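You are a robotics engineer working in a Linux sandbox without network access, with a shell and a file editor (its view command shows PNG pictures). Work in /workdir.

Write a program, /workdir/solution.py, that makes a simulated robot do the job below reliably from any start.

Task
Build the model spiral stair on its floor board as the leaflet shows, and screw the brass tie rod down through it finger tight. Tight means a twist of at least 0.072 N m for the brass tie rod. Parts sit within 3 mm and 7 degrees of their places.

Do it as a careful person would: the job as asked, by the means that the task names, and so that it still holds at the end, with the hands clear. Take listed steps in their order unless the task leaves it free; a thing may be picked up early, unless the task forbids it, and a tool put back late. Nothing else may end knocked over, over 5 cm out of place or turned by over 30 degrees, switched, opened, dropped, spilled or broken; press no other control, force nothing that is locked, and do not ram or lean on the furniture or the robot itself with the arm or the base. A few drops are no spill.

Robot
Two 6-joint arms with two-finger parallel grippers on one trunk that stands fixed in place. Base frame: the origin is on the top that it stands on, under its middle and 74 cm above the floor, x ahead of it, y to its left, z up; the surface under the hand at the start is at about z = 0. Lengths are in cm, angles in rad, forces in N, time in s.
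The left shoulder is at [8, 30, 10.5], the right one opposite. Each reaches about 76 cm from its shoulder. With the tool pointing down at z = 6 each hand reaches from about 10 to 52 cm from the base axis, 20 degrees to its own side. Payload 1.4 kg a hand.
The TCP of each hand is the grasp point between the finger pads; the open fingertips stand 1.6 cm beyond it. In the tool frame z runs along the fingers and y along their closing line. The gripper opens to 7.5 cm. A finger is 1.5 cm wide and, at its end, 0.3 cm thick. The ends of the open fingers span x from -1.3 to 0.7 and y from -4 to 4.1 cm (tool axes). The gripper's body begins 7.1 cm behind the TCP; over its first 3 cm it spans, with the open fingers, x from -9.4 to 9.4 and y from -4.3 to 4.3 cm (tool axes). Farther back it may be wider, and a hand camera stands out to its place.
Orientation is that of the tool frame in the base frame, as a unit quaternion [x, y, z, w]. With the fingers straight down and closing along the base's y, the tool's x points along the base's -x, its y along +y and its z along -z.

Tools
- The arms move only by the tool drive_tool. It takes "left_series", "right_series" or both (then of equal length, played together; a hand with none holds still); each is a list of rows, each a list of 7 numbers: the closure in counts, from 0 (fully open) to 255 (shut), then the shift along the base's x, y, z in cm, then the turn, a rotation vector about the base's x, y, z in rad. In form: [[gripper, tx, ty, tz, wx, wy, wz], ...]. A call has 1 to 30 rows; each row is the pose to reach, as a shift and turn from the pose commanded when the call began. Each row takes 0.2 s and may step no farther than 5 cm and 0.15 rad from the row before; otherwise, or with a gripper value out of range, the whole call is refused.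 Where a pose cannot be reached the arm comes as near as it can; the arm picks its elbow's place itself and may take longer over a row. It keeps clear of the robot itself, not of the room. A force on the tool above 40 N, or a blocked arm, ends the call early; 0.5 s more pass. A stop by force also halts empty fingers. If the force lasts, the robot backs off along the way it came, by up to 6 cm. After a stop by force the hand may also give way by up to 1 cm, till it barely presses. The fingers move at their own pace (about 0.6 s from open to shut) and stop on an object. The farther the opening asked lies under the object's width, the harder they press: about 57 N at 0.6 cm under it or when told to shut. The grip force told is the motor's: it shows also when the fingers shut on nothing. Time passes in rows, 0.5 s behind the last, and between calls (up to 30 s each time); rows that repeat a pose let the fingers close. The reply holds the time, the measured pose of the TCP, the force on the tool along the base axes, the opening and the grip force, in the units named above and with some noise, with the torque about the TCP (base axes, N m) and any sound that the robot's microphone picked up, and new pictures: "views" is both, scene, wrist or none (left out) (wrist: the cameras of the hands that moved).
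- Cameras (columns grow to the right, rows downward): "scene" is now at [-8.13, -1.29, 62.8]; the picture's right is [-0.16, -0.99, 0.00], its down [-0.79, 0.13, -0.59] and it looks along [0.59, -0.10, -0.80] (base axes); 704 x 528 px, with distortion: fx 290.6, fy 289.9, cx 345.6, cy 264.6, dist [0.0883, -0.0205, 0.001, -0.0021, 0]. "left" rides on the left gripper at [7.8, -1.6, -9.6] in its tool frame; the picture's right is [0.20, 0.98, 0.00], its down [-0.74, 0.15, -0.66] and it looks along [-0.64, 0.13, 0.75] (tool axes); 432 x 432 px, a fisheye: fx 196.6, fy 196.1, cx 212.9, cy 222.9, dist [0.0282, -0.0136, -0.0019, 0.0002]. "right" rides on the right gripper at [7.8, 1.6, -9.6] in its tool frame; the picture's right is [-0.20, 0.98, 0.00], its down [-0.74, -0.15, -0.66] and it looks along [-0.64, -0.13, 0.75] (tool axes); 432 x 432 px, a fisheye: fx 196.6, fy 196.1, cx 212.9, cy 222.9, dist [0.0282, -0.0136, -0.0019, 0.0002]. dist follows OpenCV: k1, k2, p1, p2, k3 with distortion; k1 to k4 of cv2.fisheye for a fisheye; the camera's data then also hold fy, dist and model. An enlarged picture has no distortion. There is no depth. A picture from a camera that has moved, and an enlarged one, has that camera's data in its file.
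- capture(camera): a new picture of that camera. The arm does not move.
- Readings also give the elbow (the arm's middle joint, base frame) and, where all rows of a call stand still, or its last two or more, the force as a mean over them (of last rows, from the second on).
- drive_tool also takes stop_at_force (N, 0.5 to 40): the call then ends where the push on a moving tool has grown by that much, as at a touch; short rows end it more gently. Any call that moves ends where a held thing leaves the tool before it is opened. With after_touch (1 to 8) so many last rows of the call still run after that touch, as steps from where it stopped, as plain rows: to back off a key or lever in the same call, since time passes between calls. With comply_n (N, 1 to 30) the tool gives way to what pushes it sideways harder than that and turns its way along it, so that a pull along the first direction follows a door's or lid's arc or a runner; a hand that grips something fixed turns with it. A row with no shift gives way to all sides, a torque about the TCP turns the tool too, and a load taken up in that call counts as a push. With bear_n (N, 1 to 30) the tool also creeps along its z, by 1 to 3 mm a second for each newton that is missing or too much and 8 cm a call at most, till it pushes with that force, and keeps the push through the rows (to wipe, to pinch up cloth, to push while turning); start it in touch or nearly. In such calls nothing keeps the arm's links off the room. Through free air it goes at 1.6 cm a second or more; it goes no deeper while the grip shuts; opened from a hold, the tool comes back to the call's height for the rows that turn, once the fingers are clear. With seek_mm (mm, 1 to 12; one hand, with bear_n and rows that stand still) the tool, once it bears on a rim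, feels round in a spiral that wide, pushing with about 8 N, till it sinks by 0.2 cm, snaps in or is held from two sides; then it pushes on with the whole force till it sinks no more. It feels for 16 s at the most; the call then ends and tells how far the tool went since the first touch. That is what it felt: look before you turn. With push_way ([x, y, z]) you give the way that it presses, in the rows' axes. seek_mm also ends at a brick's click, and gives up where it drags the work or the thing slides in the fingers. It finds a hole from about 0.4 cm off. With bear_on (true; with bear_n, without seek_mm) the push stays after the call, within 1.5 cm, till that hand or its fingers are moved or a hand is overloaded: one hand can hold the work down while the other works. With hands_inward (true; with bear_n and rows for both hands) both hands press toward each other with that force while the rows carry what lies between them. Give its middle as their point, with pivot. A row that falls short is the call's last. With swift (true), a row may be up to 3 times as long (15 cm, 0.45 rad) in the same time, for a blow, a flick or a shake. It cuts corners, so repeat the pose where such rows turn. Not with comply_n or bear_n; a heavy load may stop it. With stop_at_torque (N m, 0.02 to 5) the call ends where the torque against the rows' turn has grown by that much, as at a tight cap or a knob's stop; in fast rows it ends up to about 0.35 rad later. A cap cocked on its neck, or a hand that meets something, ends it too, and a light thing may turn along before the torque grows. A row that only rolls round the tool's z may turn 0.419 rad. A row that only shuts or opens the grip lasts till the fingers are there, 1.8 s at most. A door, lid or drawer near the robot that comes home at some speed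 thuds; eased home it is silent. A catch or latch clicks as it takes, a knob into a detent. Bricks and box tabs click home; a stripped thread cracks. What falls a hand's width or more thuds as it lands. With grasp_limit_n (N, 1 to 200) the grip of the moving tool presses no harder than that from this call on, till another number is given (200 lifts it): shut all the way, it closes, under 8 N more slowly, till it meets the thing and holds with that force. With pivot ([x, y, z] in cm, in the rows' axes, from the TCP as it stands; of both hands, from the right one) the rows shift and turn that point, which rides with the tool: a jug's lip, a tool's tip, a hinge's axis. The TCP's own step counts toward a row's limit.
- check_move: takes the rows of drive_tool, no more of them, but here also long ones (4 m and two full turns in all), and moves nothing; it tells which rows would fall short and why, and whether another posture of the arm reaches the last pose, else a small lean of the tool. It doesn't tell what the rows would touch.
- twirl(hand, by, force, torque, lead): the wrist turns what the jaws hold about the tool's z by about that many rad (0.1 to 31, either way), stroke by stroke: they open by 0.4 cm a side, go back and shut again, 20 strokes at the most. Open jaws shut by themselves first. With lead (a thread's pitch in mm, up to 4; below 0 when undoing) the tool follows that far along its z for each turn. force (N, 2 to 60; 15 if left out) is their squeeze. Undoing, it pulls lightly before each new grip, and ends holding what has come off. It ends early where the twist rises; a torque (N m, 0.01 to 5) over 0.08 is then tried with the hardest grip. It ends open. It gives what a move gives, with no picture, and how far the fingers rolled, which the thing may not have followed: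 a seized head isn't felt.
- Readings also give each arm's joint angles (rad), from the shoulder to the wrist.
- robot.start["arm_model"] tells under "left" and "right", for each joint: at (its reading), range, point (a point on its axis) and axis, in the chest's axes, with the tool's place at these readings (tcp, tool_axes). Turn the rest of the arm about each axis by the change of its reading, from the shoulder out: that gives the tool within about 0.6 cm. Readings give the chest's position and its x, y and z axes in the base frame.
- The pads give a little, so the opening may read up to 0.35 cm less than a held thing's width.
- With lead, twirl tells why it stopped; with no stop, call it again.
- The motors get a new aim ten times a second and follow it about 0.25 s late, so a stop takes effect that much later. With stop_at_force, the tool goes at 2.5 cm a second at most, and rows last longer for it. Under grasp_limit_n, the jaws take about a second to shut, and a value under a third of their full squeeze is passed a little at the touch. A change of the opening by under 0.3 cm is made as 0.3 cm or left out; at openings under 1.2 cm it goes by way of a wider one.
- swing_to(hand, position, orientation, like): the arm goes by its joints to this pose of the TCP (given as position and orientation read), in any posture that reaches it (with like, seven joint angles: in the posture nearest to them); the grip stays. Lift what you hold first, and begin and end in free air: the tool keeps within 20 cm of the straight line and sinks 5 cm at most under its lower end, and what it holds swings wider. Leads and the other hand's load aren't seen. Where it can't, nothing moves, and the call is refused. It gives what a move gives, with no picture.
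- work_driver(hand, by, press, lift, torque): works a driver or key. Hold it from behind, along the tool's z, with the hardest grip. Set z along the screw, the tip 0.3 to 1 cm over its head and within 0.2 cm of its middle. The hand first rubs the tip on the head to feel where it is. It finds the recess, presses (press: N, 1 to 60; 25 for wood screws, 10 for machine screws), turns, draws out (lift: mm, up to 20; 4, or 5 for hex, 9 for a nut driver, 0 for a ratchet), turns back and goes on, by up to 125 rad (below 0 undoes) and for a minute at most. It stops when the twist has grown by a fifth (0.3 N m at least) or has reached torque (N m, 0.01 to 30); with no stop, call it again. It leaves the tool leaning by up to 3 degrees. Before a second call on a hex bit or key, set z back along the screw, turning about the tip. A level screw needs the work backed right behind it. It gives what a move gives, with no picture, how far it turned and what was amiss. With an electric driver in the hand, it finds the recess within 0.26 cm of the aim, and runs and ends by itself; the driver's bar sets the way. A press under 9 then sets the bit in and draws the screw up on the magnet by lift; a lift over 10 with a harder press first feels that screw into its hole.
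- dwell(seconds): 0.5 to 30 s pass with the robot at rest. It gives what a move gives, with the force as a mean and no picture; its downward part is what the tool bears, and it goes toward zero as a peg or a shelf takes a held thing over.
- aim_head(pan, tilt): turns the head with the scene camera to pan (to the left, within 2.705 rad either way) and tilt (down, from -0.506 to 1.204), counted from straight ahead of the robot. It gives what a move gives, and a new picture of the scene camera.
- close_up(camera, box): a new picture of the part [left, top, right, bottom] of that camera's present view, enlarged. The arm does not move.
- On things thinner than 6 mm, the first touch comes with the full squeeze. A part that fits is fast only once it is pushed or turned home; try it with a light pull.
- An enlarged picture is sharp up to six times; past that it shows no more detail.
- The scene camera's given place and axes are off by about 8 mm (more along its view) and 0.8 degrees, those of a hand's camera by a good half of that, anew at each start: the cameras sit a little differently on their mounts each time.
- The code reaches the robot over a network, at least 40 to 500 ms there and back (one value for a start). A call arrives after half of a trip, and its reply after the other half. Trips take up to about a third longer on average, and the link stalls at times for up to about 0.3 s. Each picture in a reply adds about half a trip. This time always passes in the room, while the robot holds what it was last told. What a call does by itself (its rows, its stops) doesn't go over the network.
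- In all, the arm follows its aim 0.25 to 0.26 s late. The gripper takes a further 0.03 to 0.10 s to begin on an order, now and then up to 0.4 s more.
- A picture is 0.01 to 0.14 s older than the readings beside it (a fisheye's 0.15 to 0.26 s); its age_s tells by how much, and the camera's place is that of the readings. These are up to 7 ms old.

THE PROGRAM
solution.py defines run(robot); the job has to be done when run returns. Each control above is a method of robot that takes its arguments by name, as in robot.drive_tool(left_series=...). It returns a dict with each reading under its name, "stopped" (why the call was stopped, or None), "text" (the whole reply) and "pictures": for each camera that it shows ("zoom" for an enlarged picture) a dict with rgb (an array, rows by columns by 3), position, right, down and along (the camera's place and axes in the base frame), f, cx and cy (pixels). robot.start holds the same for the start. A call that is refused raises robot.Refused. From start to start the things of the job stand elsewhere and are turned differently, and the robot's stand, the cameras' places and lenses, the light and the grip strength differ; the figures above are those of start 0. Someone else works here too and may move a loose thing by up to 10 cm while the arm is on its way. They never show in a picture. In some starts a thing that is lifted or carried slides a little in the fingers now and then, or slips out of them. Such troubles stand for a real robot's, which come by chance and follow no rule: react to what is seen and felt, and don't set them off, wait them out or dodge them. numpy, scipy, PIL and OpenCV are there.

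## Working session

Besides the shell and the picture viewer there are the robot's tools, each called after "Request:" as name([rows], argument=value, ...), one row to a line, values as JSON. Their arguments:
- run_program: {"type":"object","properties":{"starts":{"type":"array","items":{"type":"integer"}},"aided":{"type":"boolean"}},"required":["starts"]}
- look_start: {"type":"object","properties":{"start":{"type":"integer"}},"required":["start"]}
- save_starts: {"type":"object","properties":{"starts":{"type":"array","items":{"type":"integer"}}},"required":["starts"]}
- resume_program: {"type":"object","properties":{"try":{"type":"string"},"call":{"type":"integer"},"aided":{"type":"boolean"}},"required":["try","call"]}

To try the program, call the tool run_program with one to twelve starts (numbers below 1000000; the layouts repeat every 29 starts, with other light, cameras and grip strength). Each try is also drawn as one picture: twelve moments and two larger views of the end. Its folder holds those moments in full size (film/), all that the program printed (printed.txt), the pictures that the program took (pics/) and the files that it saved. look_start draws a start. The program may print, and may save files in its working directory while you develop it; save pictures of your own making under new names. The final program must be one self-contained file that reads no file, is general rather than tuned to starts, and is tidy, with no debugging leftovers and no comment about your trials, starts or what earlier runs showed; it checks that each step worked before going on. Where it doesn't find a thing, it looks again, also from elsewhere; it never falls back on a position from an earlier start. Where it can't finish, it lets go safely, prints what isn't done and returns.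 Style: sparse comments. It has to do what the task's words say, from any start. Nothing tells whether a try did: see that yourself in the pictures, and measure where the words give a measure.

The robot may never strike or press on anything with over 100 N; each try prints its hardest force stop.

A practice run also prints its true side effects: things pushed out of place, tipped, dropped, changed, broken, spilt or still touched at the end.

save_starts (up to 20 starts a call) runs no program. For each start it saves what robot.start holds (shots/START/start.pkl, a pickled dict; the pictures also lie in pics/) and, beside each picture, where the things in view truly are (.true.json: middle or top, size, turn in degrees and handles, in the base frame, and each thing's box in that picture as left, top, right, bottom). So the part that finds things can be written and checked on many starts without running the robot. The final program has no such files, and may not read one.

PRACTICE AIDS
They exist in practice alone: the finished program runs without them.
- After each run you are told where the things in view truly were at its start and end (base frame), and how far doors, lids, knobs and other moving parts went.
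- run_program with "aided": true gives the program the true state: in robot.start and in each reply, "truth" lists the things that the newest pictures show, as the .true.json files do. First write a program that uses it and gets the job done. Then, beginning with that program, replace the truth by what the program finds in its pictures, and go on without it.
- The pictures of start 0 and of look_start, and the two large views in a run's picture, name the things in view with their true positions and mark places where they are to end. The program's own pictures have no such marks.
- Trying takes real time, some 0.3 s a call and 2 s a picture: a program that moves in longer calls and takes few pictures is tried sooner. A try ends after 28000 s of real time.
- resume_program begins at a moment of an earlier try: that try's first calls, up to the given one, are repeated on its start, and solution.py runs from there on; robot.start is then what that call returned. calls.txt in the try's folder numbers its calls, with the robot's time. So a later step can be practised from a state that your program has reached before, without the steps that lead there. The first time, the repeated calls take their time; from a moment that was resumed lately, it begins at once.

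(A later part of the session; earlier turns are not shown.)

Request:
run_program(starts=[160,161,162,163,164,165,166,167,168,169,170,171], aided=true)

```text
start 160: the program ran to its end; ended at 1096 s after 744 calls; force stops 0; side effects: stair rod is still touched; picture: runs/059_start160/film.png
truly, at the start (base frame, cm): stair floor board middle [29.7, 13.8, 3.2], turned -97.0 degrees; stair tread middle [43.6, 27.8, 3.3], turned -82.0 degrees; stair tread middle [10.8, -0.4, 3.3], turned -99.0 degrees; stair tread middle [34.3, 29.2, 3.3], turned -41.0 degrees; stair tread middle [44.1, 9.7, 3.3], turned -100.0 degrees; stair tread middle [5.4, 17.1, 3.3], turned -176.0 degrees; stair tread middle [32.7, -5.8, 3.3], turned 86.0 degrees; stair tread middle [32.3, -16.9, 3.3], turned 176.0 degrees; stair tread middle [25.0, 29.6, 3.3], turned -54.0 degrees; stair landing middle [50.0, -6.0, 3.4], turned -102.0 degrees; brass tie rod middle [25.4, 39.1, 9.6], turned 90.0 degrees; red doll t-shirt middle [35.8, -37.8, 2.0], its own corners (two of the hem, then the upper outer ends) [[31.4, -35.7, 0.1], [34.6, -36.1, 0.2], [29.6, -34.8, 0.3], [38.9, -43.2, 0.1]], the middle of its top edge [36.6, -30.9, 0.2], 28% lying open; leaflet middle [62.4, 14.0, 13.3], turned -90.0 degrees; fire log pack middle [35.0, 55.0, 0.9], turned -82.0 degrees; brick panel pack middle [24.5, 55.0, 0.8], turned -10.0 degrees; brown card box right lid wing middle [32.5, 65.9, 0.2], turned to 0.0 degrees (shut 90.0, open 0.0)
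truly, at the end (base frame, cm): stair floor board middle [29.7, 13.8, 3.2], turned -97.0 degrees; stair tread middle [35.7, 7.5, 9.0], turned -95.0 degrees; stair tread middle [38.3, 8.7, 4.5], turned -98.0 degrees; stair tread middle [33.6, 7.8, 9.5], turned -112.0 degrees; stair tread middle [29.9, 10.7, 10.0], turned -151.0 degrees; stair tread middle [46.2, 8.0, 1.2], turned -50.0 degrees; stair tread middle [39.5, 2.5, 1.2], turned -53.0 degrees; stair tread middle [28.6, 12.9, 9.0], turned 176.0 degrees; stair tread middle [31.7, 8.9, 10.1], turned -127.0 degrees; stair tread middle [28.1, 15.0, 7.1], turned 143.0 degrees; stair landing middle [45.9, -1.6, 3.4], turned -131.0 degrees; brass tie rod middle [21.0, 53.1, 17.5], turned 134.0 degrees; fire log pack middle [35.0, 55.0, 0.9], turned -82.0 degrees; brown card box right side middle [14.8, 64.8, 0.2], turned to -0.0 degrees (shut 90.0, open 0.0); red doll t-shirt middle [35.8, -37.8, 2.0], its own corners (two of the hem, then the upper outer ends) [[31.4, -35.7, 0.1], [34.6, -36.1, 0.2], [29.6, -34.8, 0.3], [38.9, -43.2, 0.1]], the middle of its top edge [36.6, -30.9, 0.2], 28% lying open; folded red doll t-shirt middle [34.5, -73.0, 3.0], turned -89.0 degrees
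truly, parts that move: brown card box right lid wing turns from 90 (shut) to 0 (open) degrees: 0 at the start, 0 to 0 on the way, 0 at the end; brown card box right back ear turns from 90 (shut) to 0 (open) degrees: 0 at the start, 0 to 0 on the way, 0 at the end; brown card box right side turns from 90 (shut) to 0 (open) degrees: -0 at the start, -0 to -0 on the way, -0 at the end; brown card box right front ear turns from 90 (shut) to 0 (open) degrees: -0 at the start, -0 to -0 on the way, -0 at the end
ERR KeyboardInterrupt()
real 1777 cpu 379 stack 10 tight False twist -0.1 0 ['the tie rod or the column is not to be seen', 'the stair is not to be seen as it should stand', 'the stair is not to be seen as it should stand', 'the stair is not to be seen as it should stand', 'the stair is not to be seen as it should stand', 'the stair is not to be seen as it should stand', 'the stair is not to be seen as it should stand', 'the stair is not to be seen as it should stand', 'the stair is not to be seen as it should stand']

start 161: the program ran to its end; ended at 984 s after 668 calls; force stops 0; side effects: none; picture: runs/059_start161/film.png
truly, at the start (base frame, cm): stair floor board middle [31.4, 33.4, 3.2], turned -85.0 degrees; stair tread middle [14.6, 23.1, 3.3], turned 20.0 degrees; stair tread middle [35.0, 4.5, 3.3], turned 134.0 degrees; stair tread middle [9.7, 52.4, 3.3], turned 169.0 degrees; stair tread middle [32.7, 13.3, 3.3], turned -18.0 degrees; stair tread middle [20.9, 50.8, 3.3], turned -74.0 degrees; stair tread middle [12.0, 14.7, 3.3], turned -177.0 degrees; stair tread middle [27.4, 50.0, 3.3], turned -87.0 degrees; stair tread middle [44.8, 26.9, 3.3], turned 92.0 degrees; stair tread middle [41.8, 49.0, 3.3], turned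 55.0 degrees; stair landing middle [22.6, 6.3, 3.4], turned 71.0 degrees; brass tie rod middle [25.4, 59.1, 9.6], turned 90.0 degrees; red doll t-shirt middle [35.8, -17.8, 2.0], its own corners (two of the hem, then the upper outer ends) [[31.4, -15.7, 0.1], [34.6, -16.1, 0.2], [29.6, -14.8, 0.3], [38.9, -23.2, 0.1]], the middle of its top edge [36.6, -10.9, 0.2], 28% lying open; leaflet middle [62.4, 34.0, 13.3], turned -90.0 degrees; folded red doll t-shirt middle [34.5, -53.0, 3.0], turned -89.0 degrees; folded red doll t-shirt middle [35.3, -52.7, 1.0], turned -91.0 degrees
truly, at the end (base frame, cm): stair floor board middle [31.4, 33.4, 3.2], turned -85.0 degrees; stair tread middle [33.8, 32.4, 15.4], turned -25.0 degrees; stair tread middle [30.3, 31.2, 10.9], turned -115.0 degrees; stair tread middle [33.6, 35.0, 18.4], turned 35.0 degrees; stair tread middle [34.0, 33.7, 16.9], turned 5.0 degrees; stair tread middle [32.9, 31.4, 13.9], turned -55.0 degrees; stair tread middle [28.8, 33.3, 8.0], turned -175.0 degrees; stair tread middle [29.3, 32.0, 9.5], turned -145.0 degrees; stair tread middle [29.1, 34.6, 6.5], turned 155.0 degrees; stair tread middle [31.6, 30.9, 12.4], turned -85.0 degrees; stair landing middle [30.8, 36.7, 20.0], turned 65.0 degrees; brass tie rod middle [28.5, 30.9, 8.4], turned 144.0 degrees; folded red doll t-shirt middle [34.5, -53.0, 3.0], turned -89.0 degrees; folded red doll t-shirt middle [35.3, -52.7, 1.0], turned -91.0 degrees; leaflet middle [62.4, 34.0, 13.3], turned -90.0 degrees; red doll t-shirt middle [35.8, -17.8, 2.0], its own corners (two of the hem, then the upper outer ends) [[31.4, -15.7, 0.1], [34.6, -16.1, 0.2], [29.6, -14.8, 0.3], [38.9, -23.2, 0.1]], the middle of its top edge [36.6, -10.9, 0.2], 28% lying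 open
truly, parts that move: brown card box right side turns from 90 (shut) to 0 (open) degrees: -0 at the start, -0 to -0 on the way, -0 at the end
ERR KeyboardInterrupt()
real 1339 cpu 169 stack 10 tight False twist 0.4 0 ['the knob is not to be seen', 'the knob is not to be seen', 'the knob is not to be seen', 'the knob is not to be seen', 'the knob is not to be seen', 'the knob is not to be seen', 'the knob is not to be seen', 'the knob is not to be seen', 'the knob is not to be seen']

start 162: the program ran to its end; ended at 1199 s after 804 calls; force stops 0; side effects: none; picture: runs/059_start162/film.png
truly, at the start (base frame, cm): stair floor board middle [32.5, -8.0, 3.2], turned -90.0 degrees; stair tread middle [13.8, 16.0, 3.3], turned -156.0 degrees; stair tread middle [47.2, -21.4, 3.3], turned 116.0 degrees; stair tread middle [46.9, -5.7, 3.3], turned -163.0 degrees; stair tread middle [16.9, -17.7, 3.3], turned 123.0 degrees; stair tread middle [32.0, 12.4, 3.3], turned 124.0 degrees; stair tread middle [8.0, -1.1, 3.3], turned 99.0 degrees; stair tread middle [43.2, 15.2, 3.3], turned -133.0 degrees; stair tread middle [38.3, -22.8, 3.3], turned -72.0 degrees; stair tread middle [41.4, 25.7, 3.3], turned 23.0 degrees; stair landing middle [36.5, -38.8, 3.4], turned -127.0 degrees; brass tie rod middle [25.4, 19.1, 9.6], turned 90.0 degrees; fire log pack middle [35.0, 35.0, 0.9], turned -82.0 degrees; brick panel pack middle [24.5, 35.0, 0.8], turned -10.0 degrees; brown card box right lid wing middle [32.5, 45.9, 0.2], turned to 0.0 degrees (shut 90.0, open 0.0); brown card box right back ear middle [23.8, 44.8, 0.2], turned to 0.0 degrees (shut 90.0, open 0.0)
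truly, at the end (base frame, cm): stair floor board middle [32.3, -7.8, 3.2], turned -88.0 degrees; stair tread middle [29.7, -7.9, 8.0], turned -178.0 degrees; stair tread middle [30.1, -9.2, 9.5], turned -148.0 degrees; stair tread middle [32.4, -10.4, 12.5], turned -89.0 degrees; stair tread middle [31.0, -10.1, 11.0], turned -118.0 degrees; stair tread middle [34.5, -6.5, 18.5], turned 30.0 degrees; stair tread middle [34.9, -7.8, 17.0], turned 1.0 degrees; stair tread middle [30.0, -6.6, 6.5], turned 152.0 degrees; stair tread middle [33.6, -10.0, 14.0], turned -59.0 degrees; stair tread middle [34.6, -9.1, 15.5], turned -29.0 degrees; stair landing middle [32.0, -4.6, 20.0], turned 60.0 degrees; brass tie rod middle [32.3, -7.8, 11.3], turned 36.0 degrees; brown card box back wall middle [23.8, 55.0, 0.2], turned to -0.0 degrees (shut 90.0, open 0.0); brown card box middle [14.8, 55.0, 0.2], turned -90.0 degrees; brown card box right back ear middle [23.8, 44.8, 0.2], turned to 0.0 degrees (shut 90.0, open 0.0); brown card box lid middle [32.3, 55.0, 0.2], turned to -0.0 degrees (shut 90.0, open 0.0)
truly, parts that move: brown card box right lid wing turns from 90 (shut) to 0 (open) degrees: 0 at the start, 0 to 0 on the way, 0 at the end; brown card box right back ear turns from 90 (shut) to 0 (open) degrees: 0 at the start, 0 to 0 on the way, 0 at the end; brown card box back wall turns from 90 (shut) to 0 (open) degrees: -0 at the start, -0 to -0 on the way, -0 at the end; brown card box left back ear turns from 90 (shut) to 0 (open) degrees: 0 at the start, 0 to 0 on the way, 0 at the end; brown card box lid turns from 90 (shut) to 0 (open) degrees: -0 at the start, -0 to -0 on the way, -0 at the end; brown card box right side turns from 90 (shut) to 0 (open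) degrees: -0 at the start, -0 to -0 on the way, -0 at the end
None
real 2084 cpu 115 stack 10 tight True twist -1.9 0 []

start 163: the program ran to its end; ended at 1248 s after 801 calls; force stops 0; side effects: none; picture: runs/059_start163/film.png
truly, at the start (base frame, cm): stair floor board middle [29.8, 16.9, 3.2], turned -83.0 degrees; stair tread middle [9.6, 42.3, 3.3], turned -10.0 degrees; stair tread middle [27.3, -1.5, 3.3], turned 150.0 degrees; stair tread middle [43.6, 58.0, 3.3], turned 122.0 degrees; stair tread middle [11.8, 7.9, 3.3], turned -151.0 degrees; stair tread middle [35.5, 41.7, 3.3], turned 169.0 degrees; stair tread middle [14.1, 21.3, 3.3], turned 70.0 degrees; stair tread middle [34.4, 34.2, 3.3], turned 150.0 degrees; stair tread middle [46.4, 18.1, 3.3], turned 71.0 degrees; stair tread middle [25.0, 35.9, 3.3], turned 40.0 degrees; stair landing middle [37.5, -3.9, 3.4], turned -68.0 degrees; brass tie rod middle [25.4, 49.1, 9.6], turned 90.0 degrees; red doll t-shirt middle [35.8, -27.8, 2.0], its own corners (two of the hem, then the upper outer ends) [[31.4, -25.7, 0.1], [34.6, -26.1, 0.2], [29.6, -24.8, 0.3], [38.9, -33.2, 0.1]], the middle of its top edge [36.6, -20.9, 0.2], 28% lying open; leaflet middle [62.7, 32.1, 13.3], turned -91.0 degrees; folded red doll t-shirt middle [35.3, -62.7, 1.0], turned -91.0 degrees; folded red doll t-shirt middle [34.5, -63.0, 3.0], turned -89.0 degrees
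truly, at the end (base frame, cm): stair floor board middle [33.7, 21.6, 3.2], turned -77.0 degrees; stair tread middle [35.6, 23.2, 18.5], turned 40.0 degrees; stair tread middle [31.2, 22.3, 6.5], turned 163.0 degrees; stair tread middle [36.2, 22.0, 17.0], turned 10.0 degrees; stair tread middle [32.9, 19.1, 11.0], turned -108.0 degrees; stair tread middle [31.8, 19.8, 9.5], turned -137.0 degrees; stair tread middle [31.2, 21.0, 8.0], turned -167.0 degrees; stair tread middle [36.1, 20.7, 15.5], turned -19.0 degrees; stair tread middle [35.4, 19.6, 14.0], turned -49.0 degrees; stair tread middle [34.2, 19.0, 12.5], turned -78.0 degrees; stair landing middle [32.7, 24.6, 20.0], turned 70.0 degrees; brass tie rod middle [33.7, 21.6, 11.3], turned 20.0 degrees; brick panel pack middle [24.5, 65.0, 0.8], turned -10.0 degrees; folded red doll t-shirt middle [34.5, -63.0, 3.0], turned -89.0 degrees; folded red doll t-shirt middle [35.3, -62.7, 1.0], turned -91.0 degrees; fire log pack middle [35.0, 65.0, 0.9], turned -82.0 degrees
truly, parts that move: brown card box right back ear turns from 90 (shut) to 0 (open) degrees: 0 at the start, 0 to 0 on the way, 0 at the end; brown card box right side turns from 90 (shut) to 0 (open) degrees: -0 at the start, -0 to -0 on the way, -0 at the end; brown card box right front ear turns from 90 (shut) to 0 (open) degrees: -0 at the start, -0 to -0 on the way, -0 at the end; brown card box front wall turns from 90 (shut) to 0 (open) degrees: -0 at the start, -0 to -0 on the way, -0 at the end; brown card box right lid wing turns from 90 (shut) to 0 (open) degrees: 0 at the start, 0 to 0 on the way, 0 at the end
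None
real 2276 cpu 253 stack 10 tight True twist -2.9 0 ['the board has been moved', 'no tread is to be seen']

start 164: the program ran to its end; ended at 1006 s after 693 calls; force stops 0; side effects: none; picture: runs/059_start164/film.png
truly, at the start (base frame, cm): stair floor board middle [33.1, 40.9, 3.2], turned -88.0 degrees; stair tread middle [34.8, 71.8, 3.3], turned -28.0 degrees; stair tread middle [14.6, 50.7, 3.3], turned 158.0 degrees; stair tread middle [32.1, 56.9, 3.3], turned -157.0 degrees; stair tread middle [46.9, 52.6, 3.3], turned -106.0 degrees; stair tread middle [17.9, 71.9, 3.3], turned 19.0 degrees; stair tread middle [18.0, 14.7, 3.3], turned -102.0 degrees; stair tread middle [44.4, 70.4, 3.3], turned 54.0 degrees; stair tread middle [26.0, 20.1, 3.3], turned 17.0 degrees; stair tread middle [4.2, 49.5, 3.3], turned -106.0 degrees; stair landing middle [40.3, 21.9, 3.4], turned -133.0 degrees; brass tie rod middle [25.4, 69.1, 9.6], turned 90.0 degrees; folded red doll t-shirt middle [34.5, -43.0, 3.0], turned -89.0 degrees; folded red doll t-shirt middle [35.3, -42.7, 1.0], turned -91.0 degrees; red doll t-shirt middle [35.8, -7.8, 2.0], its own corners (two of the hem, then the upper outer ends) [[31.4, -5.7, 0.1], [34.6, -6.1, 0.2], [29.6, -4.8, 0.3], [38.9, -13.2, 0.1]], the middle of its top edge [36.6, -0.9, 0.2], 28% lying open; leaflet middle [62.4, 44.0, 13.3], turned -90.0 degrees
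truly, at the end (base frame, cm): stair floor board middle [33.1, 40.8, 3.2], turned -88.0 degrees; stair tread middle [33.2, 38.2, 12.5], turned -89.0 degrees; stair tread middle [30.9, 39.5, 9.5], turned -148.0 degrees; stair tread middle [30.5, 40.8, 8.0], turned -178.0 degrees; stair tread middle [30.8, 42.1, 6.5], turned 152.0 degrees; stair tread middle [34.4, 38.6, 14.0], turned -59.0 degrees; stair tread middle [35.3, 42.2, 18.5], turned 31.0 degrees; stair tread middle [35.3, 39.6, 15.5], turned -30.0 degrees; stair tread middle [35.6, 40.9, 17.0], turned 1.0 degrees; stair tread middle [31.9, 38.6, 11.0], turned -119.0 degrees; stair landing middle [32.6, 44.0, 20.0], turned 62.0 degrees; brass tie rod middle [33.1, 40.8, 11.3], turned 23.0 degrees; folded red doll t-shirt middle [34.5, -43.0, 3.0], turned -89.0 degrees; folded red doll t-shirt middle [35.3, -42.7, 1.0], turned -91.0 degrees; brick panel pack middle [24.5, 85.0, 0.8], turned -10.0 degrees; fire log pack middle [35.0, 85.0, 0.9], turned -82.0 degrees
truly, parts that move: brown card box right front ear turns from 90 (shut) to 0 (open) degrees: -0 at the start, -0 to -0 on the way, -0 at the end; brown card box right lid wing turns from 90 (shut) to 0 (open) degrees: 0 at the start, 0 to 0 on the way, 0 at the end; brown card box right back ear turns from 90 (shut) to 0 (open) degrees: 0 at the start, 0 to 0 on the way, 0 at the end; brown card box right side turns from 90 (shut) to 0 (open) degrees: -0 at the start, -0 to -0 on the way, -0 at the end
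None
real 1808 cpu 116 stack 10 tight True twist 0.4 0 []

start 165: the program ran to its end; ended at 749 s after 545 calls; force stops 0; side effects: stair rod is still touched; picture: runs/059_start165/film.png
truly, at the start (base frame, cm): stair floor board middle [16.2, 5.0, 3.2], turned 91.0 degrees; stair tread middle [29.6, 28.4, 3.3], turned 105.0 degrees; stair tread middle [29.2, 20.6, 3.3], turned -8.0 degrees; stair tread middle [20.7, 21.8, 3.3], turned 77.0 degrees; stair tread middle [28.2, -9.2, 3.3], turned -165.0 degrees; stair tread middle [39.5, 29.1, 3.3], turned 63.0 degrees; stair tread middle [15.4, -13.1, 3.3], turned -18.0 degrees; stair tread middle [34.7, 0.7, 3.3], turned -171.0 degrees; stair tread middle [27.8, -21.0, 3.3], turned -85.0 degrees; stair tread middle [32.9, 38.2, 3.3], turned -88.0 degrees; stair landing middle [43.2, -23.5, 3.4], turned -179.0 degrees; brass tie rod middle [20.4, 34.1, 9.6], turned 90.0 degrees; red doll t-shirt middle [30.8, -42.8, 2.0], its own corners (two of the hem, then the upper outer ends) [[26.4, -40.7, 0.1], [29.6, -41.1, 0.2], [24.6, -39.8, 0.3], [33.9, -48.2, 0.1]], the middle of its top edge [31.6, -35.9, 0.2], 28% lying open; leaflet middle [56.1, 9.9, 13.3], turned -89.0 degrees; fire log pack middle [30.0, 50.0, 0.9], turned -82.0 degrees; brick panel pack middle [19.5, 50.0, 0.8], turned -10.0 degrees
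truly, at the end (base frame, cm): stair floor board middle [16.2, 5.0, 3.2], turned 91.0 degrees; stair tread middle [28.0, -9.6, 1.2], turned -106.0 degrees; stair tread middle [33.6, -5.1, 3.1], turned -103.0 degrees; stair tread middle [23.5, -9.7, 1.4], turned -40.0 degrees; stair tread middle [35.0, 4.3, 1.2], turned 12.0 degrees; stair tread middle [20.9, -1.1, 3.8], turned 29.0 degrees; stair tread middle [21.1, -3.3, 4.8], turned 26.0 degrees; stair tread middle [20.9, -5.3, 5.5], turned 27.0 degrees; stair tread middle [18.7, 3.6, 6.3], turned -28.0 degrees; stair tread middle [22.0, -11.6, 3.3], turned -100.0 degrees; stair landing middle [35.5, -7.6, 1.8], turned -116.0 degrees; brass tie rod middle [21.8, 51.5, 16.9], turned 130.0 degrees; brick panel pack middle [19.5, 50.0, 0.8], turned -10.0 degrees; fire log pack middle [30.0, 50.0, 0.9], turned -82.0 degrees; brown card box right lid wing middle [27.5, 60.9, 0.2], turned to 0.0 degrees (shut 90.0, open 0.0); red doll t-shirt middle [30.8, -42.8, 2.0], its own corners (two of the hem, then the upper outer ends) [[26.4, -40.7, 0.1], [29.6, -41.1, 0.2], [24.6, -39.8, 0.3], [33.9, -48.2, 0.1]], the middle of its top edge [31.6, -35.9, 0.2], 28% lying open
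truly, parts that move: brown card box right back ear turns from 90 (shut) to 0 (open) degrees: 0 at the start, 0 to 0 on the way, 0 at the end; brown card box right lid wing turns from 90 (shut) to 0 (open) degrees: 0 at the start, 0 to 0 on the way, 0 at the end; brown card box right side turns from 90 (shut) to 0 (open) degrees: -0 at the start, -0 to -0 on the way, -0 at the end
ERR KeyboardInterrupt()
real 1092 cpu 138 stack 10 tight False twist -0.4 0 ['the tie rod or the column is not to be seen', 'the stair is not to be seen as it should stand', 'the stair is not to be seen as it should stand', 'the stair is not to be seen as it should stand', 'the stair is not to be seen as it should stand', 'the stair is not to be seen as it should stand', 'the stair is not to be seen as it should stand', 'the stair is not to be seen as it should stand', 'the stair is not to be seen as it should stand']

start 166: the program ran to its end; ended at 1320 s after 735 calls; force stops 0; side effects: none; picture: runs/059_start166/film.png
truly, at the start (base frame, cm): stair floor board middle [31.0, -8.0, 3.2], turned -89.0 degrees; stair tread middle [17.5, -20.2, 3.3], turned 74.0 degrees; stair tread middle [20.6, -31.3, 3.3], turned 155.0 degrees; stair tread middle [45.4, 8.2, 3.3], turned -21.0 degrees; stair tread middle [46.0, -2.1, 3.3], turned 16.0 degrees; stair tread middle [14.5, -4.7, 3.3], turned -78.0 degrees; stair tread middle [32.9, -27.4, 3.3], turned 159.0 degrees; stair tread middle [10.6, 4.5, 3.3], turned 157.0 degrees; stair tread middle [33.9, 11.3, 3.3], turned 0.0 degrees; stair tread middle [20.9, 6.4, 3.3], turned 30.0 degrees; stair landing middle [45.6, -36.6, 3.4], turned -156.0 degrees; brass tie rod middle [25.4, 19.1, 9.6], turned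 90.0 degrees; fire log pack middle [35.0, 35.0, 0.9], turned -82.0 degrees; brick panel pack middle [24.5, 35.0, 0.8], turned -10.0 degrees; brown card box right lid wing middle [32.5, 45.9, 0.2], turned to 0.0 degrees (shut 90.0, open 0.0); brown card box right back ear middle [23.8, 44.8, 0.2], turned to 0.0 degrees (shut 90.0, open 0.0)
truly, at the end (base frame, cm): stair floor board middle [31.0, -8.0, 3.2], turned -89.0 degrees; stair tread middle [33.6, -8.0, 16.9], turned 1.0 degrees; stair tread middle [28.4, -8.1, 8.0], turned -179.0 degrees; stair tread middle [48.5, 3.4, 3.3], turned 12.0 degrees; stair tread middle [28.7, -6.8, 6.5], turned 151.0 degrees; stair tread middle [31.0, -10.6, 12.4], turned -89.0 degrees; stair tread middle [28.7, -9.4, 9.5], turned -149.0 degrees; stair tread middle [29.7, -10.3, 10.9], turned -119.0 degrees; stair tread middle [32.3, -10.3, 13.9], turned -59.0 degrees; stair tread middle [33.3, -9.3, 15.4], turned -29.0 degrees; stair landing middle [45.6, -36.6, 3.4], turned -156.0 degrees; brass tie rod middle [25.4, 19.1, 9.6], turned 90.0 degrees; leaflet middle [62.7, -5.2, 13.3], turned -92.0 degrees; red doll t-shirt middle [35.8, -57.8, 2.0], its own corners (two of the hem, then the upper outer ends) [[31.4, -55.7, 0.1], [34.6, -56.1, 0.2], [29.6, -54.8, 0.3], [38.9, -63.2, 0.1]], the middle of its top edge [36.6, -50.9, 0.2], 28% lying open; fire log pack middle [35.0, 35.0, 0.9], turned -82.0 degrees; brick panel pack middle [24.5, 35.0, 0.8], turned -10.0 degrees
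truly, parts that move: brown card box right lid wing turns from 90 (shut) to 0 (open) degrees: 0 at the start, 0 to 0 on the way, 0 at the end; brown card box right back ear turns from 90 (shut) to 0 (open) degrees: 0 at the start, 0 to 0 on the way, 0 at the end; brown card box back wall turns from 90 (shut) to 0 (open) degrees: -0 at the start, -0 to -0 on the way, -0 at the end; brown card box lid turns from 90 (shut) to 0 (open) degrees: -0 at the start, -0 to -0 on the way, -0 at the end
ERR KeyboardInterrupt()
real 1541 cpu 300 stack 8 tight False twist False 0 ['the grasp missed', 'the grasp missed', 'the grasp missed', 'the grasp missed', 'the grasp missed', 'stopped in row 7 (right hand): the held thing left', 'the tread does not stand where it was put', 'the grasp missed', 'the grasp missed']

start 167: the program ran to its end; ended at 1080 s after 718 calls; force stops 0; side effects: none; picture: runs/059_start167/film.png
truly, at the start (base frame, cm): stair floor board middle [31.6, 10.7, 3.2], turned 72.0 degrees; stair tread middle [21.3, 29.7, 3.3], turned 51.0 degrees; stair tread middle [10.2, 4.5, 3.3], turned -113.0 degrees; stair tread middle [36.8, -4.7, 3.3], turned -6.0 degrees; stair tread middle [22.5, -7.8, 3.3], turned 138.0 degrees; stair tread middle [44.5, 32.0, 3.3], turned 167.0 degrees; stair tread middle [11.7, 16.4, 3.3], turned -142.0 degrees; stair tread middle [46.6, 26.0, 3.3], turned 174.0 degrees; stair tread middle [37.7, -13.8, 3.3], turned 170.0 degrees; stair tread middle [23.8, 46.8, 3.3], turned 176.0 degrees; stair landing middle [47.2, -14.3, 3.4], turned 169.0 degrees; brass tie rod middle [25.4, 39.1, 9.6], turned 90.0 degrees; red doll t-shirt middle [35.8, -37.8, 2.0], its own corners (two of the hem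, then the upper outer ends) [[31.4, -35.7, 0.1], [34.6, -36.1, 0.2], [29.6, -34.8, 0.3], [38.9, -43.2, 0.1]], the middle of its top edge [36.6, -30.9, 0.2], 28% lying open; leaflet middle [62.5, 14.2, 13.3], turned -89.0 degrees; fire log pack middle [35.0, 55.0, 0.9], turned -82.0 degrees; brick panel pack middle [24.5, 55.0, 0.8], turned -10.0 degrees
truly, at the end (base frame, cm): stair floor board middle [31.7, 10.6, 3.2], turned 73.0 degrees; stair tread middle [33.6, 12.4, 11.0], turned 43.0 degrees; stair tread middle [34.1, 9.9, 8.0], turned -17.0 degrees; stair tread middle [34.2, 11.2, 9.5], turned 13.0 degrees; stair tread middle [32.4, 13.1, 12.5], turned 73.0 degrees; stair tread middle [29.2, 11.5, 17.0], turned 162.0 degrees; stair tread middle [33.4, 8.7, 6.5], turned -47.0 degrees; stair tread middle [29.9, 12.6, 15.5], turned 132.0 degrees; stair tread middle [29.1, 10.1, 18.5], turned -169.0 degrees; stair tread middle [31.1, 13.2, 14.0], turned 102.0 degrees; stair landing middle [31.0, 7.5, 20.0], turned -139.0 degrees; brass tie rod middle [31.7, 10.6, 11.3], turned -22.0 degrees; brick panel pack middle [24.5, 55.0, 0.8], turned -10.0 degrees; fire log pack middle [35.0, 55.0, 0.9], turned -82.0 degrees; brown card box right back ear middle [23.8, 64.8, 0.2], turned to 0.0 degrees (shut 90.0, open 0.0); brown card box right side middle [14.8, 64.8, 0.2], turned to -0.0 degrees (shut 90.0, open 0.0)
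truly, parts that move: brown card box right back ear turns from 90 (shut) to 0 (open) degrees: 0 at the start, 0 to 0 on the way, 0 at the end; brown card box right side turns from 90 (shut) to 0 (open) degrees: -0 at the start, -0 to -0 on the way, -0 at the end; brown card box right lid wing turns from 90 (shut) to 0 (open) degrees: 0 at the start, 0 to 0 on the way, 0 at the end
None
real 1860 cpu 144 stack 10 tight True twist -1.4 0 []

start 168: the program ran to its end; ended at 989 s after 664 calls; force stops 0; side effects: none; picture: runs/059_start168/film.png
truly, at the start (base frame, cm): stair floor board middle [32.8, -7.5, 3.2], turned -90.0 degrees; stair tread middle [8.5, 13.6, 3.3], turned 160.0 degrees; stair tread middle [17.3, -19.7, 3.3], turned 18.0 degrees; stair tread middle [26.3, 8.7, 3.3], turned -40.0 degrees; stair tread middle [24.3, -29.8, 3.3], turned -2.0 degrees; stair tread middle [44.1, 9.5, 3.3], turned 160.0 degrees; stair tread middle [29.7, -23.4, 3.3], turned 22.0 degrees; stair tread middle [47.4, -4.2, 3.3], turned -104.0 degrees; stair tread middle [47.2, -13.9, 3.3], turned 90.0 degrees; stair tread middle [13.8, -7.0, 3.3], turned -116.0 degrees; stair landing middle [47.2, -39.0, 3.4], turned -123.0 degrees; brass tie rod middle [25.4, 19.1, 9.6], turned 90.0 degrees; fire log pack middle [35.0, 35.0, 0.9], turned -82.0 degrees; brick panel pack middle [24.5, 35.0, 0.8], turned -10.0 degrees; brown card box right lid wing middle [32.5, 45.9, 0.2], turned to 0.0 degrees (shut 90.0, open 0.0); brown card box right back ear middle [23.8, 44.8, 0.2], turned to 0.0 degrees (shut 90.0, open 0.0)
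truly, at the end (base frame, cm): stair floor board middle [32.7, -7.5, 3.2], turned -90.0 degrees; stair tread middle [30.1, -7.5, 8.0], turned 180.0 degrees; stair tread middle [34.0, -9.7, 14.0], turned -60.0 degrees; stair tread middle [32.7, -10.1, 12.5], turned -90.0 degrees; stair tread middle [34.9, -8.8, 15.5], turned -31.0 degrees; stair tread middle [30.5, -6.2, 6.5], turned 150.0 degrees; stair tread middle [35.3, -7.5, 17.0], turned -1.0 degrees; stair tread middle [31.4, -9.7, 11.0], turned -120.0 degrees; stair tread middle [35.0, -6.2, 18.5], turned 29.0 degrees; stair tread middle [30.4, -8.8, 9.5], turned -150.0 degrees; stair landing middle [32.4, -4.3, 20.0], turned 59.0 degrees; brass tie rod middle [32.7, -7.5, 11.3], turned 70.0 degrees; brown card box back wall middle [23.8, 55.0, 0.2], turned to -0.0 degrees (shut 90.0, open 0.0); brown card box right back ear middle [23.8, 44.8, 0.2], turned to 0.0 degrees (shut 90.0, open 0.0); brown card box middle [14.8, 55.0, 0.2], turned -90.0 degrees; brown card box lid middle [32.3, 55.0, 0.2], turned to -0.0 degrees (shut 90.0, open 0.0)
truly, parts that move: brown card box right lid wing turns from 90 (shut) to 0 (open) degrees: 0 at the start, 0 to 0 on the way, 0 at the end; brown card box right back ear turns from 90 (shut) to 0 (open) degrees: 0 at the start, 0 to 0 on the way, 0 at the end; brown card box back wall turns from 90 (shut) to 0 (open) degrees: -0 at the start, -0 to -0 on the way, -0 at the end; brown card box lid turns from 90 (shut) to 0 (open) degrees: -0 at the start, -0 to -0 on the way, -0 at the end; brown card box right side turns from 90 (shut) to 0 (open) degrees: -0 at the start, -0 to -0 on the way, -0 at the end; brown card box right front ear turns from 90 (shut) to 0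 (open) degrees: -0 at the start, -0 to -0 on the way, -0 at the end
None
real 1798 cpu 109 stack 10 tight True twist -0.9 0 []

start 169: the program ran to its end; ended at 1210 s after 767 calls; force stops 0; side effects: none; picture: runs/059_start169/film.png
truly, at the start (base frame, cm): stair floor board middle [15.8, -4.7, 3.2], turned -179.0 degrees; stair tread middle [26.0, 26.5, 3.3], turned 155.0 degrees; stair tread middle [36.0, -25.2, 3.3], turned -75.0 degrees; stair tread middle [35.4, 23.0, 3.3], turned 88.0 degrees; stair tread middle [35.0, -15.7, 3.3], turned -97.0 degrees; stair tread middle [36.8, 11.5, 3.3], turned -99.0 degrees; stair tread middle [46.1, -11.0, 3.3], turned -113.0 degrees; stair tread middle [43.7, 9.8, 3.3], turned -112.0 degrees; stair tread middle [28.1, -26.9, 3.3], turned 20.0 degrees; stair tread middle [23.8, 9.3, 3.3], turned 25.0 degrees; stair landing middle [36.3, -3.2, 3.4], turned 75.0 degrees; brass tie rod middle [25.4, 19.1, 9.6], turned 90.0 degrees; fire log pack middle [35.0, 35.0, 0.9], turned -82.0 degrees; brick panel pack middle [24.5, 35.0, 0.8], turned -10.0 degrees; brown card box right lid wing middle [32.5, 45.9, 0.2], turned to 0.0 degrees (shut 90.0, open 0.0); brown card box right back ear middle [23.8, 44.8, 0.2], turned to 0.0 degrees (shut 90.0, open 0.0)
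truly, at the end (base frame, cm): stair floor board middle [15.8, -4.7, 3.2], turned -179.0 degrees; stair tread middle [17.0, -2.5, 6.5], turned 61.0 degrees; stair tread middle [15.8, -7.4, 17.0], turned -89.0 degrees; stair tread middle [14.4, -2.5, 9.5], turned 121.0 degrees; stair tread middle [14.5, -7.0, 15.5], turned -120.0 degrees; stair tread middle [13.5, -3.5, 11.0], turned 151.0 degrees; stair tread middle [13.2, -4.8, 12.5], turned -179.0 degrees; stair tread middle [13.5, -6.1, 14.0], turned -150.0 degrees; stair tread middle [15.7, -2.2, 8.0], turned 91.0 degrees; stair tread middle [17.1, -7.0, 18.5], turned -60.0 degrees; stair landing middle [19.0, -4.4, 20.0], turned -31.0 degrees; brass tie rod middle [15.8, -4.7, 11.3], turned 26.0 degrees; brown card box back wall middle [23.8, 55.0, 0.2], turned to -0.0 degrees (shut 90.0, open 0.0); brown card box right back ear middle [23.8, 44.8, 0.2], turned to 0.0 degrees (shut 90.0, open 0.0); brown card box middle [14.8, 55.0, 0.2], turned -90.0 degrees; brown card box lid middle [32.3, 55.0, 0.2], turned to -0.0 degrees (shut 90.0, open 0.0)
truly, parts that move: brown card box right lid wing turns from 90 (shut) to 0 (open) degrees: 0 at the start, 0 to 0 on the way, 0 at the end; brown card box right back ear turns from 90 (shut) to 0 (open) degrees: 0 at the start, 0 to 0 on the way, 0 at the end; brown card box back wall turns from 90 (shut) to 0 (open) degrees: -0 at the start, -0 to -0 on the way, -0 at the end; brown card box lid turns from 90 (shut) to 0 (open) degrees: -0 at the start, -0 to -0 on the way, -0 at the end
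None
real 2125 cpu 129 stack 10 tight True twist -1.5 0 ['stopped in row 7 (left hand): the held thing left ']

start 170: the program ran to its end; ended at 1159 s after 776 calls; force stops 0; side effects: none; picture: runs/059_start170/film.png
truly, at the start (base frame, cm): stair floor board middle [18.3, -6.3, 3.2], turned 163.0 degrees; stair tread middle [16.4, 23.9, 3.3], turned -148.0 degrees; stair tread middle [37.4, -10.1, 3.3], turned 141.0 degrees; stair tread middle [30.5, 11.2, 3.3], turned 13.0 degrees; stair tread middle [38.3, -34.2, 3.3], turned -27.0 degrees; stair tread middle [47.3, 0.9, 3.3], turned -85.0 degrees; stair tread middle [22.5, -31.7, 3.3], turned -73.0 degrees; stair tread middle [37.6, 2.1, 3.3], turned -129.0 degrees; stair tread middle [49.4, -14.1, 3.3], turned -76.0 degrees; stair tread middle [33.4, 23.7, 3.3], turned 153.0 degrees; stair landing middle [50.3, -28.7, 3.4], turned -92.0 degrees; brass tie rod middle [25.4, 19.1, 9.6], turned 90.0 degrees; fire log pack middle [35.0, 35.0, 0.9], turned -82.0 degrees; brick panel pack middle [24.5, 35.0, 0.8], turned -10.0 degrees; brown card box right lid wing middle [32.5, 45.9, 0.2], turned to 0.0 degrees (shut 90.0, open 0.0); brown card box right back ear middle [23.8, 44.8, 0.2], turned to 0.0 degrees (shut 90.0, open 0.0)
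truly, at the end (base frame, cm): stair floor board middle [18.3, -6.3, 3.2], turned 163.0 degrees; stair tread middle [15.8, -6.8, 14.0], turned -169.0 degrees; stair tread middle [16.4, -8.0, 15.5], turned -138.0 degrees; stair tread middle [18.8, -8.8, 18.5], turned -80.0 degrees; stair tread middle [19.1, -3.8, 8.0], turned 73.0 degrees; stair tread middle [15.9, -5.4, 12.5], turned 161.0 degrees; stair tread middle [20.2, -4.5, 6.5], turned 43.0 degrees; stair tread middle [17.8, -3.7, 9.5], turned 103.0 degrees; stair tread middle [17.5, -8.7, 17.0], turned -109.0 degrees; stair tread middle [16.6, -4.3, 11.0], turned 132.0 degrees; stair landing middle [21.5, -7.0, 20.0], turned -49.0 degrees; brass tie rod middle [18.3, -6.3, 11.3], turned 28.0 degrees; brown card box back wall middle [23.8, 55.0, 0.2], turned to -0.0 degrees (shut 90.0, open 0.0); brown card box middle [14.8, 55.0, 0.2], turned -90.0 degrees; brown card box right back ear middle [23.8, 44.8, 0.2], turned to 0.0 degrees (shut 90.0, open 0.0); brown card box lid middle [32.3, 55.0, 0.2], turned to -0.0 degrees (shut 90.0, open 0.0)
truly, parts that move: brown card box right lid wing turns from 90 (shut) to 0 (open) degrees: 0 at the start, 0 to 0 on the way, 0 at the end; brown card box right back ear turns from 90 (shut) to 0 (open) degrees: 0 at the start, 0 to 0 on the way, 0 at the end; brown card box back wall turns from 90 (shut) to 0 (open) degrees: -0 at the start, -0 to -0 on the way, -0 at the end; brown card box lid turns from 90 (shut) to 0 (open) degrees: -0 at the start, -0 to -0 on the way, -0 at the end; brown card box right side turns from 90 (shut) to 0 (open) degrees: -0 at the start, -0 to -0 on the way, -0 at the end
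None
real 1990 cpu 123 stack 10 tight True twist -2.5 0 []

start 171: the program ran to its end; ended at 1290 s after 667 calls; force stops 0; side effects: none; picture: runs/059_start171/film.png
truly, at the start (base frame, cm): stair floor board middle [32.5, 22.2, 3.2], turned -88.0 degrees; stair tread middle [47.8, 48.1, 3.3], turned 130.0 degrees; stair tread middle [11.8, 13.4, 3.3], turned 157.0 degrees; stair tread middle [24.4, 35.1, 3.3], turned 173.0 degrees; stair tread middle [15.6, 37.1, 3.3], turned 99.0 degrees; stair tread middle [47.4, 19.6, 3.3], turned -141.0 degrees; stair tread middle [36.5, 40.9, 3.3], turned -55.0 degrees; stair tread middle [13.4, 48.1, 3.3], turned -34.0 degrees; stair tread middle [23.5, 5.6, 3.3], turned -53.0 degrees; stair tread middle [15.3, 56.8, 3.3], turned -156.0 degrees; stair landing middle [40.9, 4.9, 3.4], turned 3.0 degrees; brass tie rod middle [25.4, 49.1, 9.6], turned 90.0 degrees; red doll t-shirt middle [35.8, -27.8, 2.0], its own corners (two of the hem, then the upper outer ends) [[31.4, -25.7, 0.1], [34.6, -26.1, 0.2], [29.6, -24.8, 0.3], [38.9, -33.2, 0.1]], the middle of its top edge [36.6, -20.9, 0.2], 28% lying open; brick panel pack middle [24.5, 65.0, 0.8], turned -10.0 degrees; brown card box right side middle [14.8, 74.8, 0.2], turned to -0.0 degrees (shut 90.0, open 0.0); brown card box right back ear middle [23.8, 74.8, 0.2], turned to 0.0 degrees (shut 90.0, open 0.0)
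truly, at the end (base frame, cm): stair floor board middle [32.5, 22.3, 3.2], turned -88.0 degrees; stair tread middle [34.8, 23.6, 18.5], turned 30.0 degrees; stair tread middle [32.6, 19.7, 12.5], turned -89.0 degrees; stair tread middle [30.3, 20.9, 9.5], turned -149.0 degrees; stair tread middle [31.3, 20.0, 11.0], turned -119.0 degrees; stair tread middle [29.9, 22.2, 8.0], turned -179.0 degrees; stair tread middle [33.9, 20.0, 14.0], turned -60.0 degrees; stair tread middle [34.8, 21.0, 15.5], turned -30.0 degrees; stair tread middle [35.1, 22.3, 17.0], turned 0.0 degrees; stair tread middle [30.2, 23.5, 6.5], turned 151.0 degrees; stair landing middle [32.3, 25.5, 20.0], turned 59.0 degrees; brass tie rod middle [32.5, 22.3, 11.3], turned 43.0 degrees; brick panel pack middle [24.5, 65.0, 0.8], turned -10.0 degrees; folded red doll t-shirt middle [34.5, -63.0, 3.0], turned -89.0 degrees; folded red doll t-shirt middle [35.3, -62.7, 1.0], turned -91.0 degrees; fire log pack middle [35.0, 65.0, 0.9], turned -82.0 degrees
truly, parts that move: brown card box right side turns from 90 (shut) to 0 (open) degrees: -0 at the start, -0 to -0 on the way, -0 at the end; brown card box right back ear turns from 90 (shut) to 0 (open) degrees: 0 at the start, 0 to 0 on the way, 0 at the end; brown card box right front ear turns from 90 (shut) to 0 (open) degrees: -0 at the start, -0 to -0 on the way, -0 at the end; brown card box right lid wing turns from 90 (shut) to 0 (open) degrees: 0 at the start, 0 to 0 on the way, 0 at the end
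None
real 2282 cpu 117 stack 10 tight True twist -2.6 0 []
```

```bash
cd /workdir; ls; ls runs | tail -20; ls runs/059_start160 | head -100
```

```text
__pycache__
build.sh
dev
pics
runs
shots
solution.py
src
start0
051_start152
051_start154
053_start154
054_start154
055_start154
056_start154
057_start154
058_start154
059_start160
059_start161
059_start162
059_start163
059_start164
059_start165
059_start166
059_start167
059_start168
059_start169
059_start170
059_start171
calls.txt
d0015_find.jpg
d0016_level.jpg
d0017_find.jpg
d0026_stair.jpg
d0029_glance.jpg
d0032_glance.jpg
d0035_glance.jpg
d0039_near.jpg
d0046_held.jpg
d0051_sight.jpg
d0058_sight.jpg
d0062_sight.jpg
d0065_sight.jpg
d0070_glance.jpg
d0074_near.jpg
d0080_held.jpg
d0084_sight.jpg
d0090_sight.jpg
d0093_sight.jpg
d0097_sight.jpg
d0100_sight.jpg
d0115_stair.jpg
d0123_glance.jpg
d0127_near.jpg
d0133_held.jpg
d0137_sight.jpg
d0141_sight.jpg
d0145_sight.jpg
d0148_sight.jpg
d0154_glance.jpg
d0158_near.jpg
d0165_held.jpg
d0169_sight.jpg
d0176_sight.jpg
d0183_sight.jpg
d0189_sight.jpg
d0192_sight.jpg
d0199_glance.jpg
d0204_glance.jpg
d0208_near.jpg
d0214_held.jpg
d0218_sight.jpg
d0225_sight.jpg
d0229_sight.jpg
d0232_sight.jpg
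d0237_glance.jpg
d0241_near.jpg
d0247_held.jpg
d0251_sight.jpg
d0257_sight.jpg
d0264_sight.jpg
d0271_sight.jpg
d0274_sight.jpg
d0278_sight.jpg
d0281_sight.jpg
d0298_glance.jpg
d0302_near.jpg
d0310_held.jpg
d0314_sight.jpg
d0319_sight.jpg
d0323_sight.jpg
d0330_sight.jpg
d0333_sight.jpg
d0346_glance.jpg
d0355_glance.jpg
d0367_glance.jpg
d0371_near.jpg
d0376_held.jpg
d0380_held.jpg
d0385_glance.jpg
d0389_glance.jpg
d0393_near.jpg
d0401_held.jpg
d0406_sight.jpg
d0412_sight.jpg
d0417_sight.jpg
d0421_sight.jpg
d0424_sight.jpg
d0428_glance.jpg
d0432_near.jpg
d0438_held.jpg
d0442_sight.jpg
d0448_sight.jpg
d0451_sight.jpg
d0454_sight.jpg
d0462_glance.jpg
d0466_near.jpg
d0475_held.jpg
d0479_held.jpg
d0484_glance.jpg
d0491_glance.jpg
d0495_near.jpg
d0500_held.jpg
d0504_sight.jpg
d0509_sight.jpg
d0513_sight.jpg
d0516_sight.jpg
d0520_rack.jpg
d0522_rod.jpg
```

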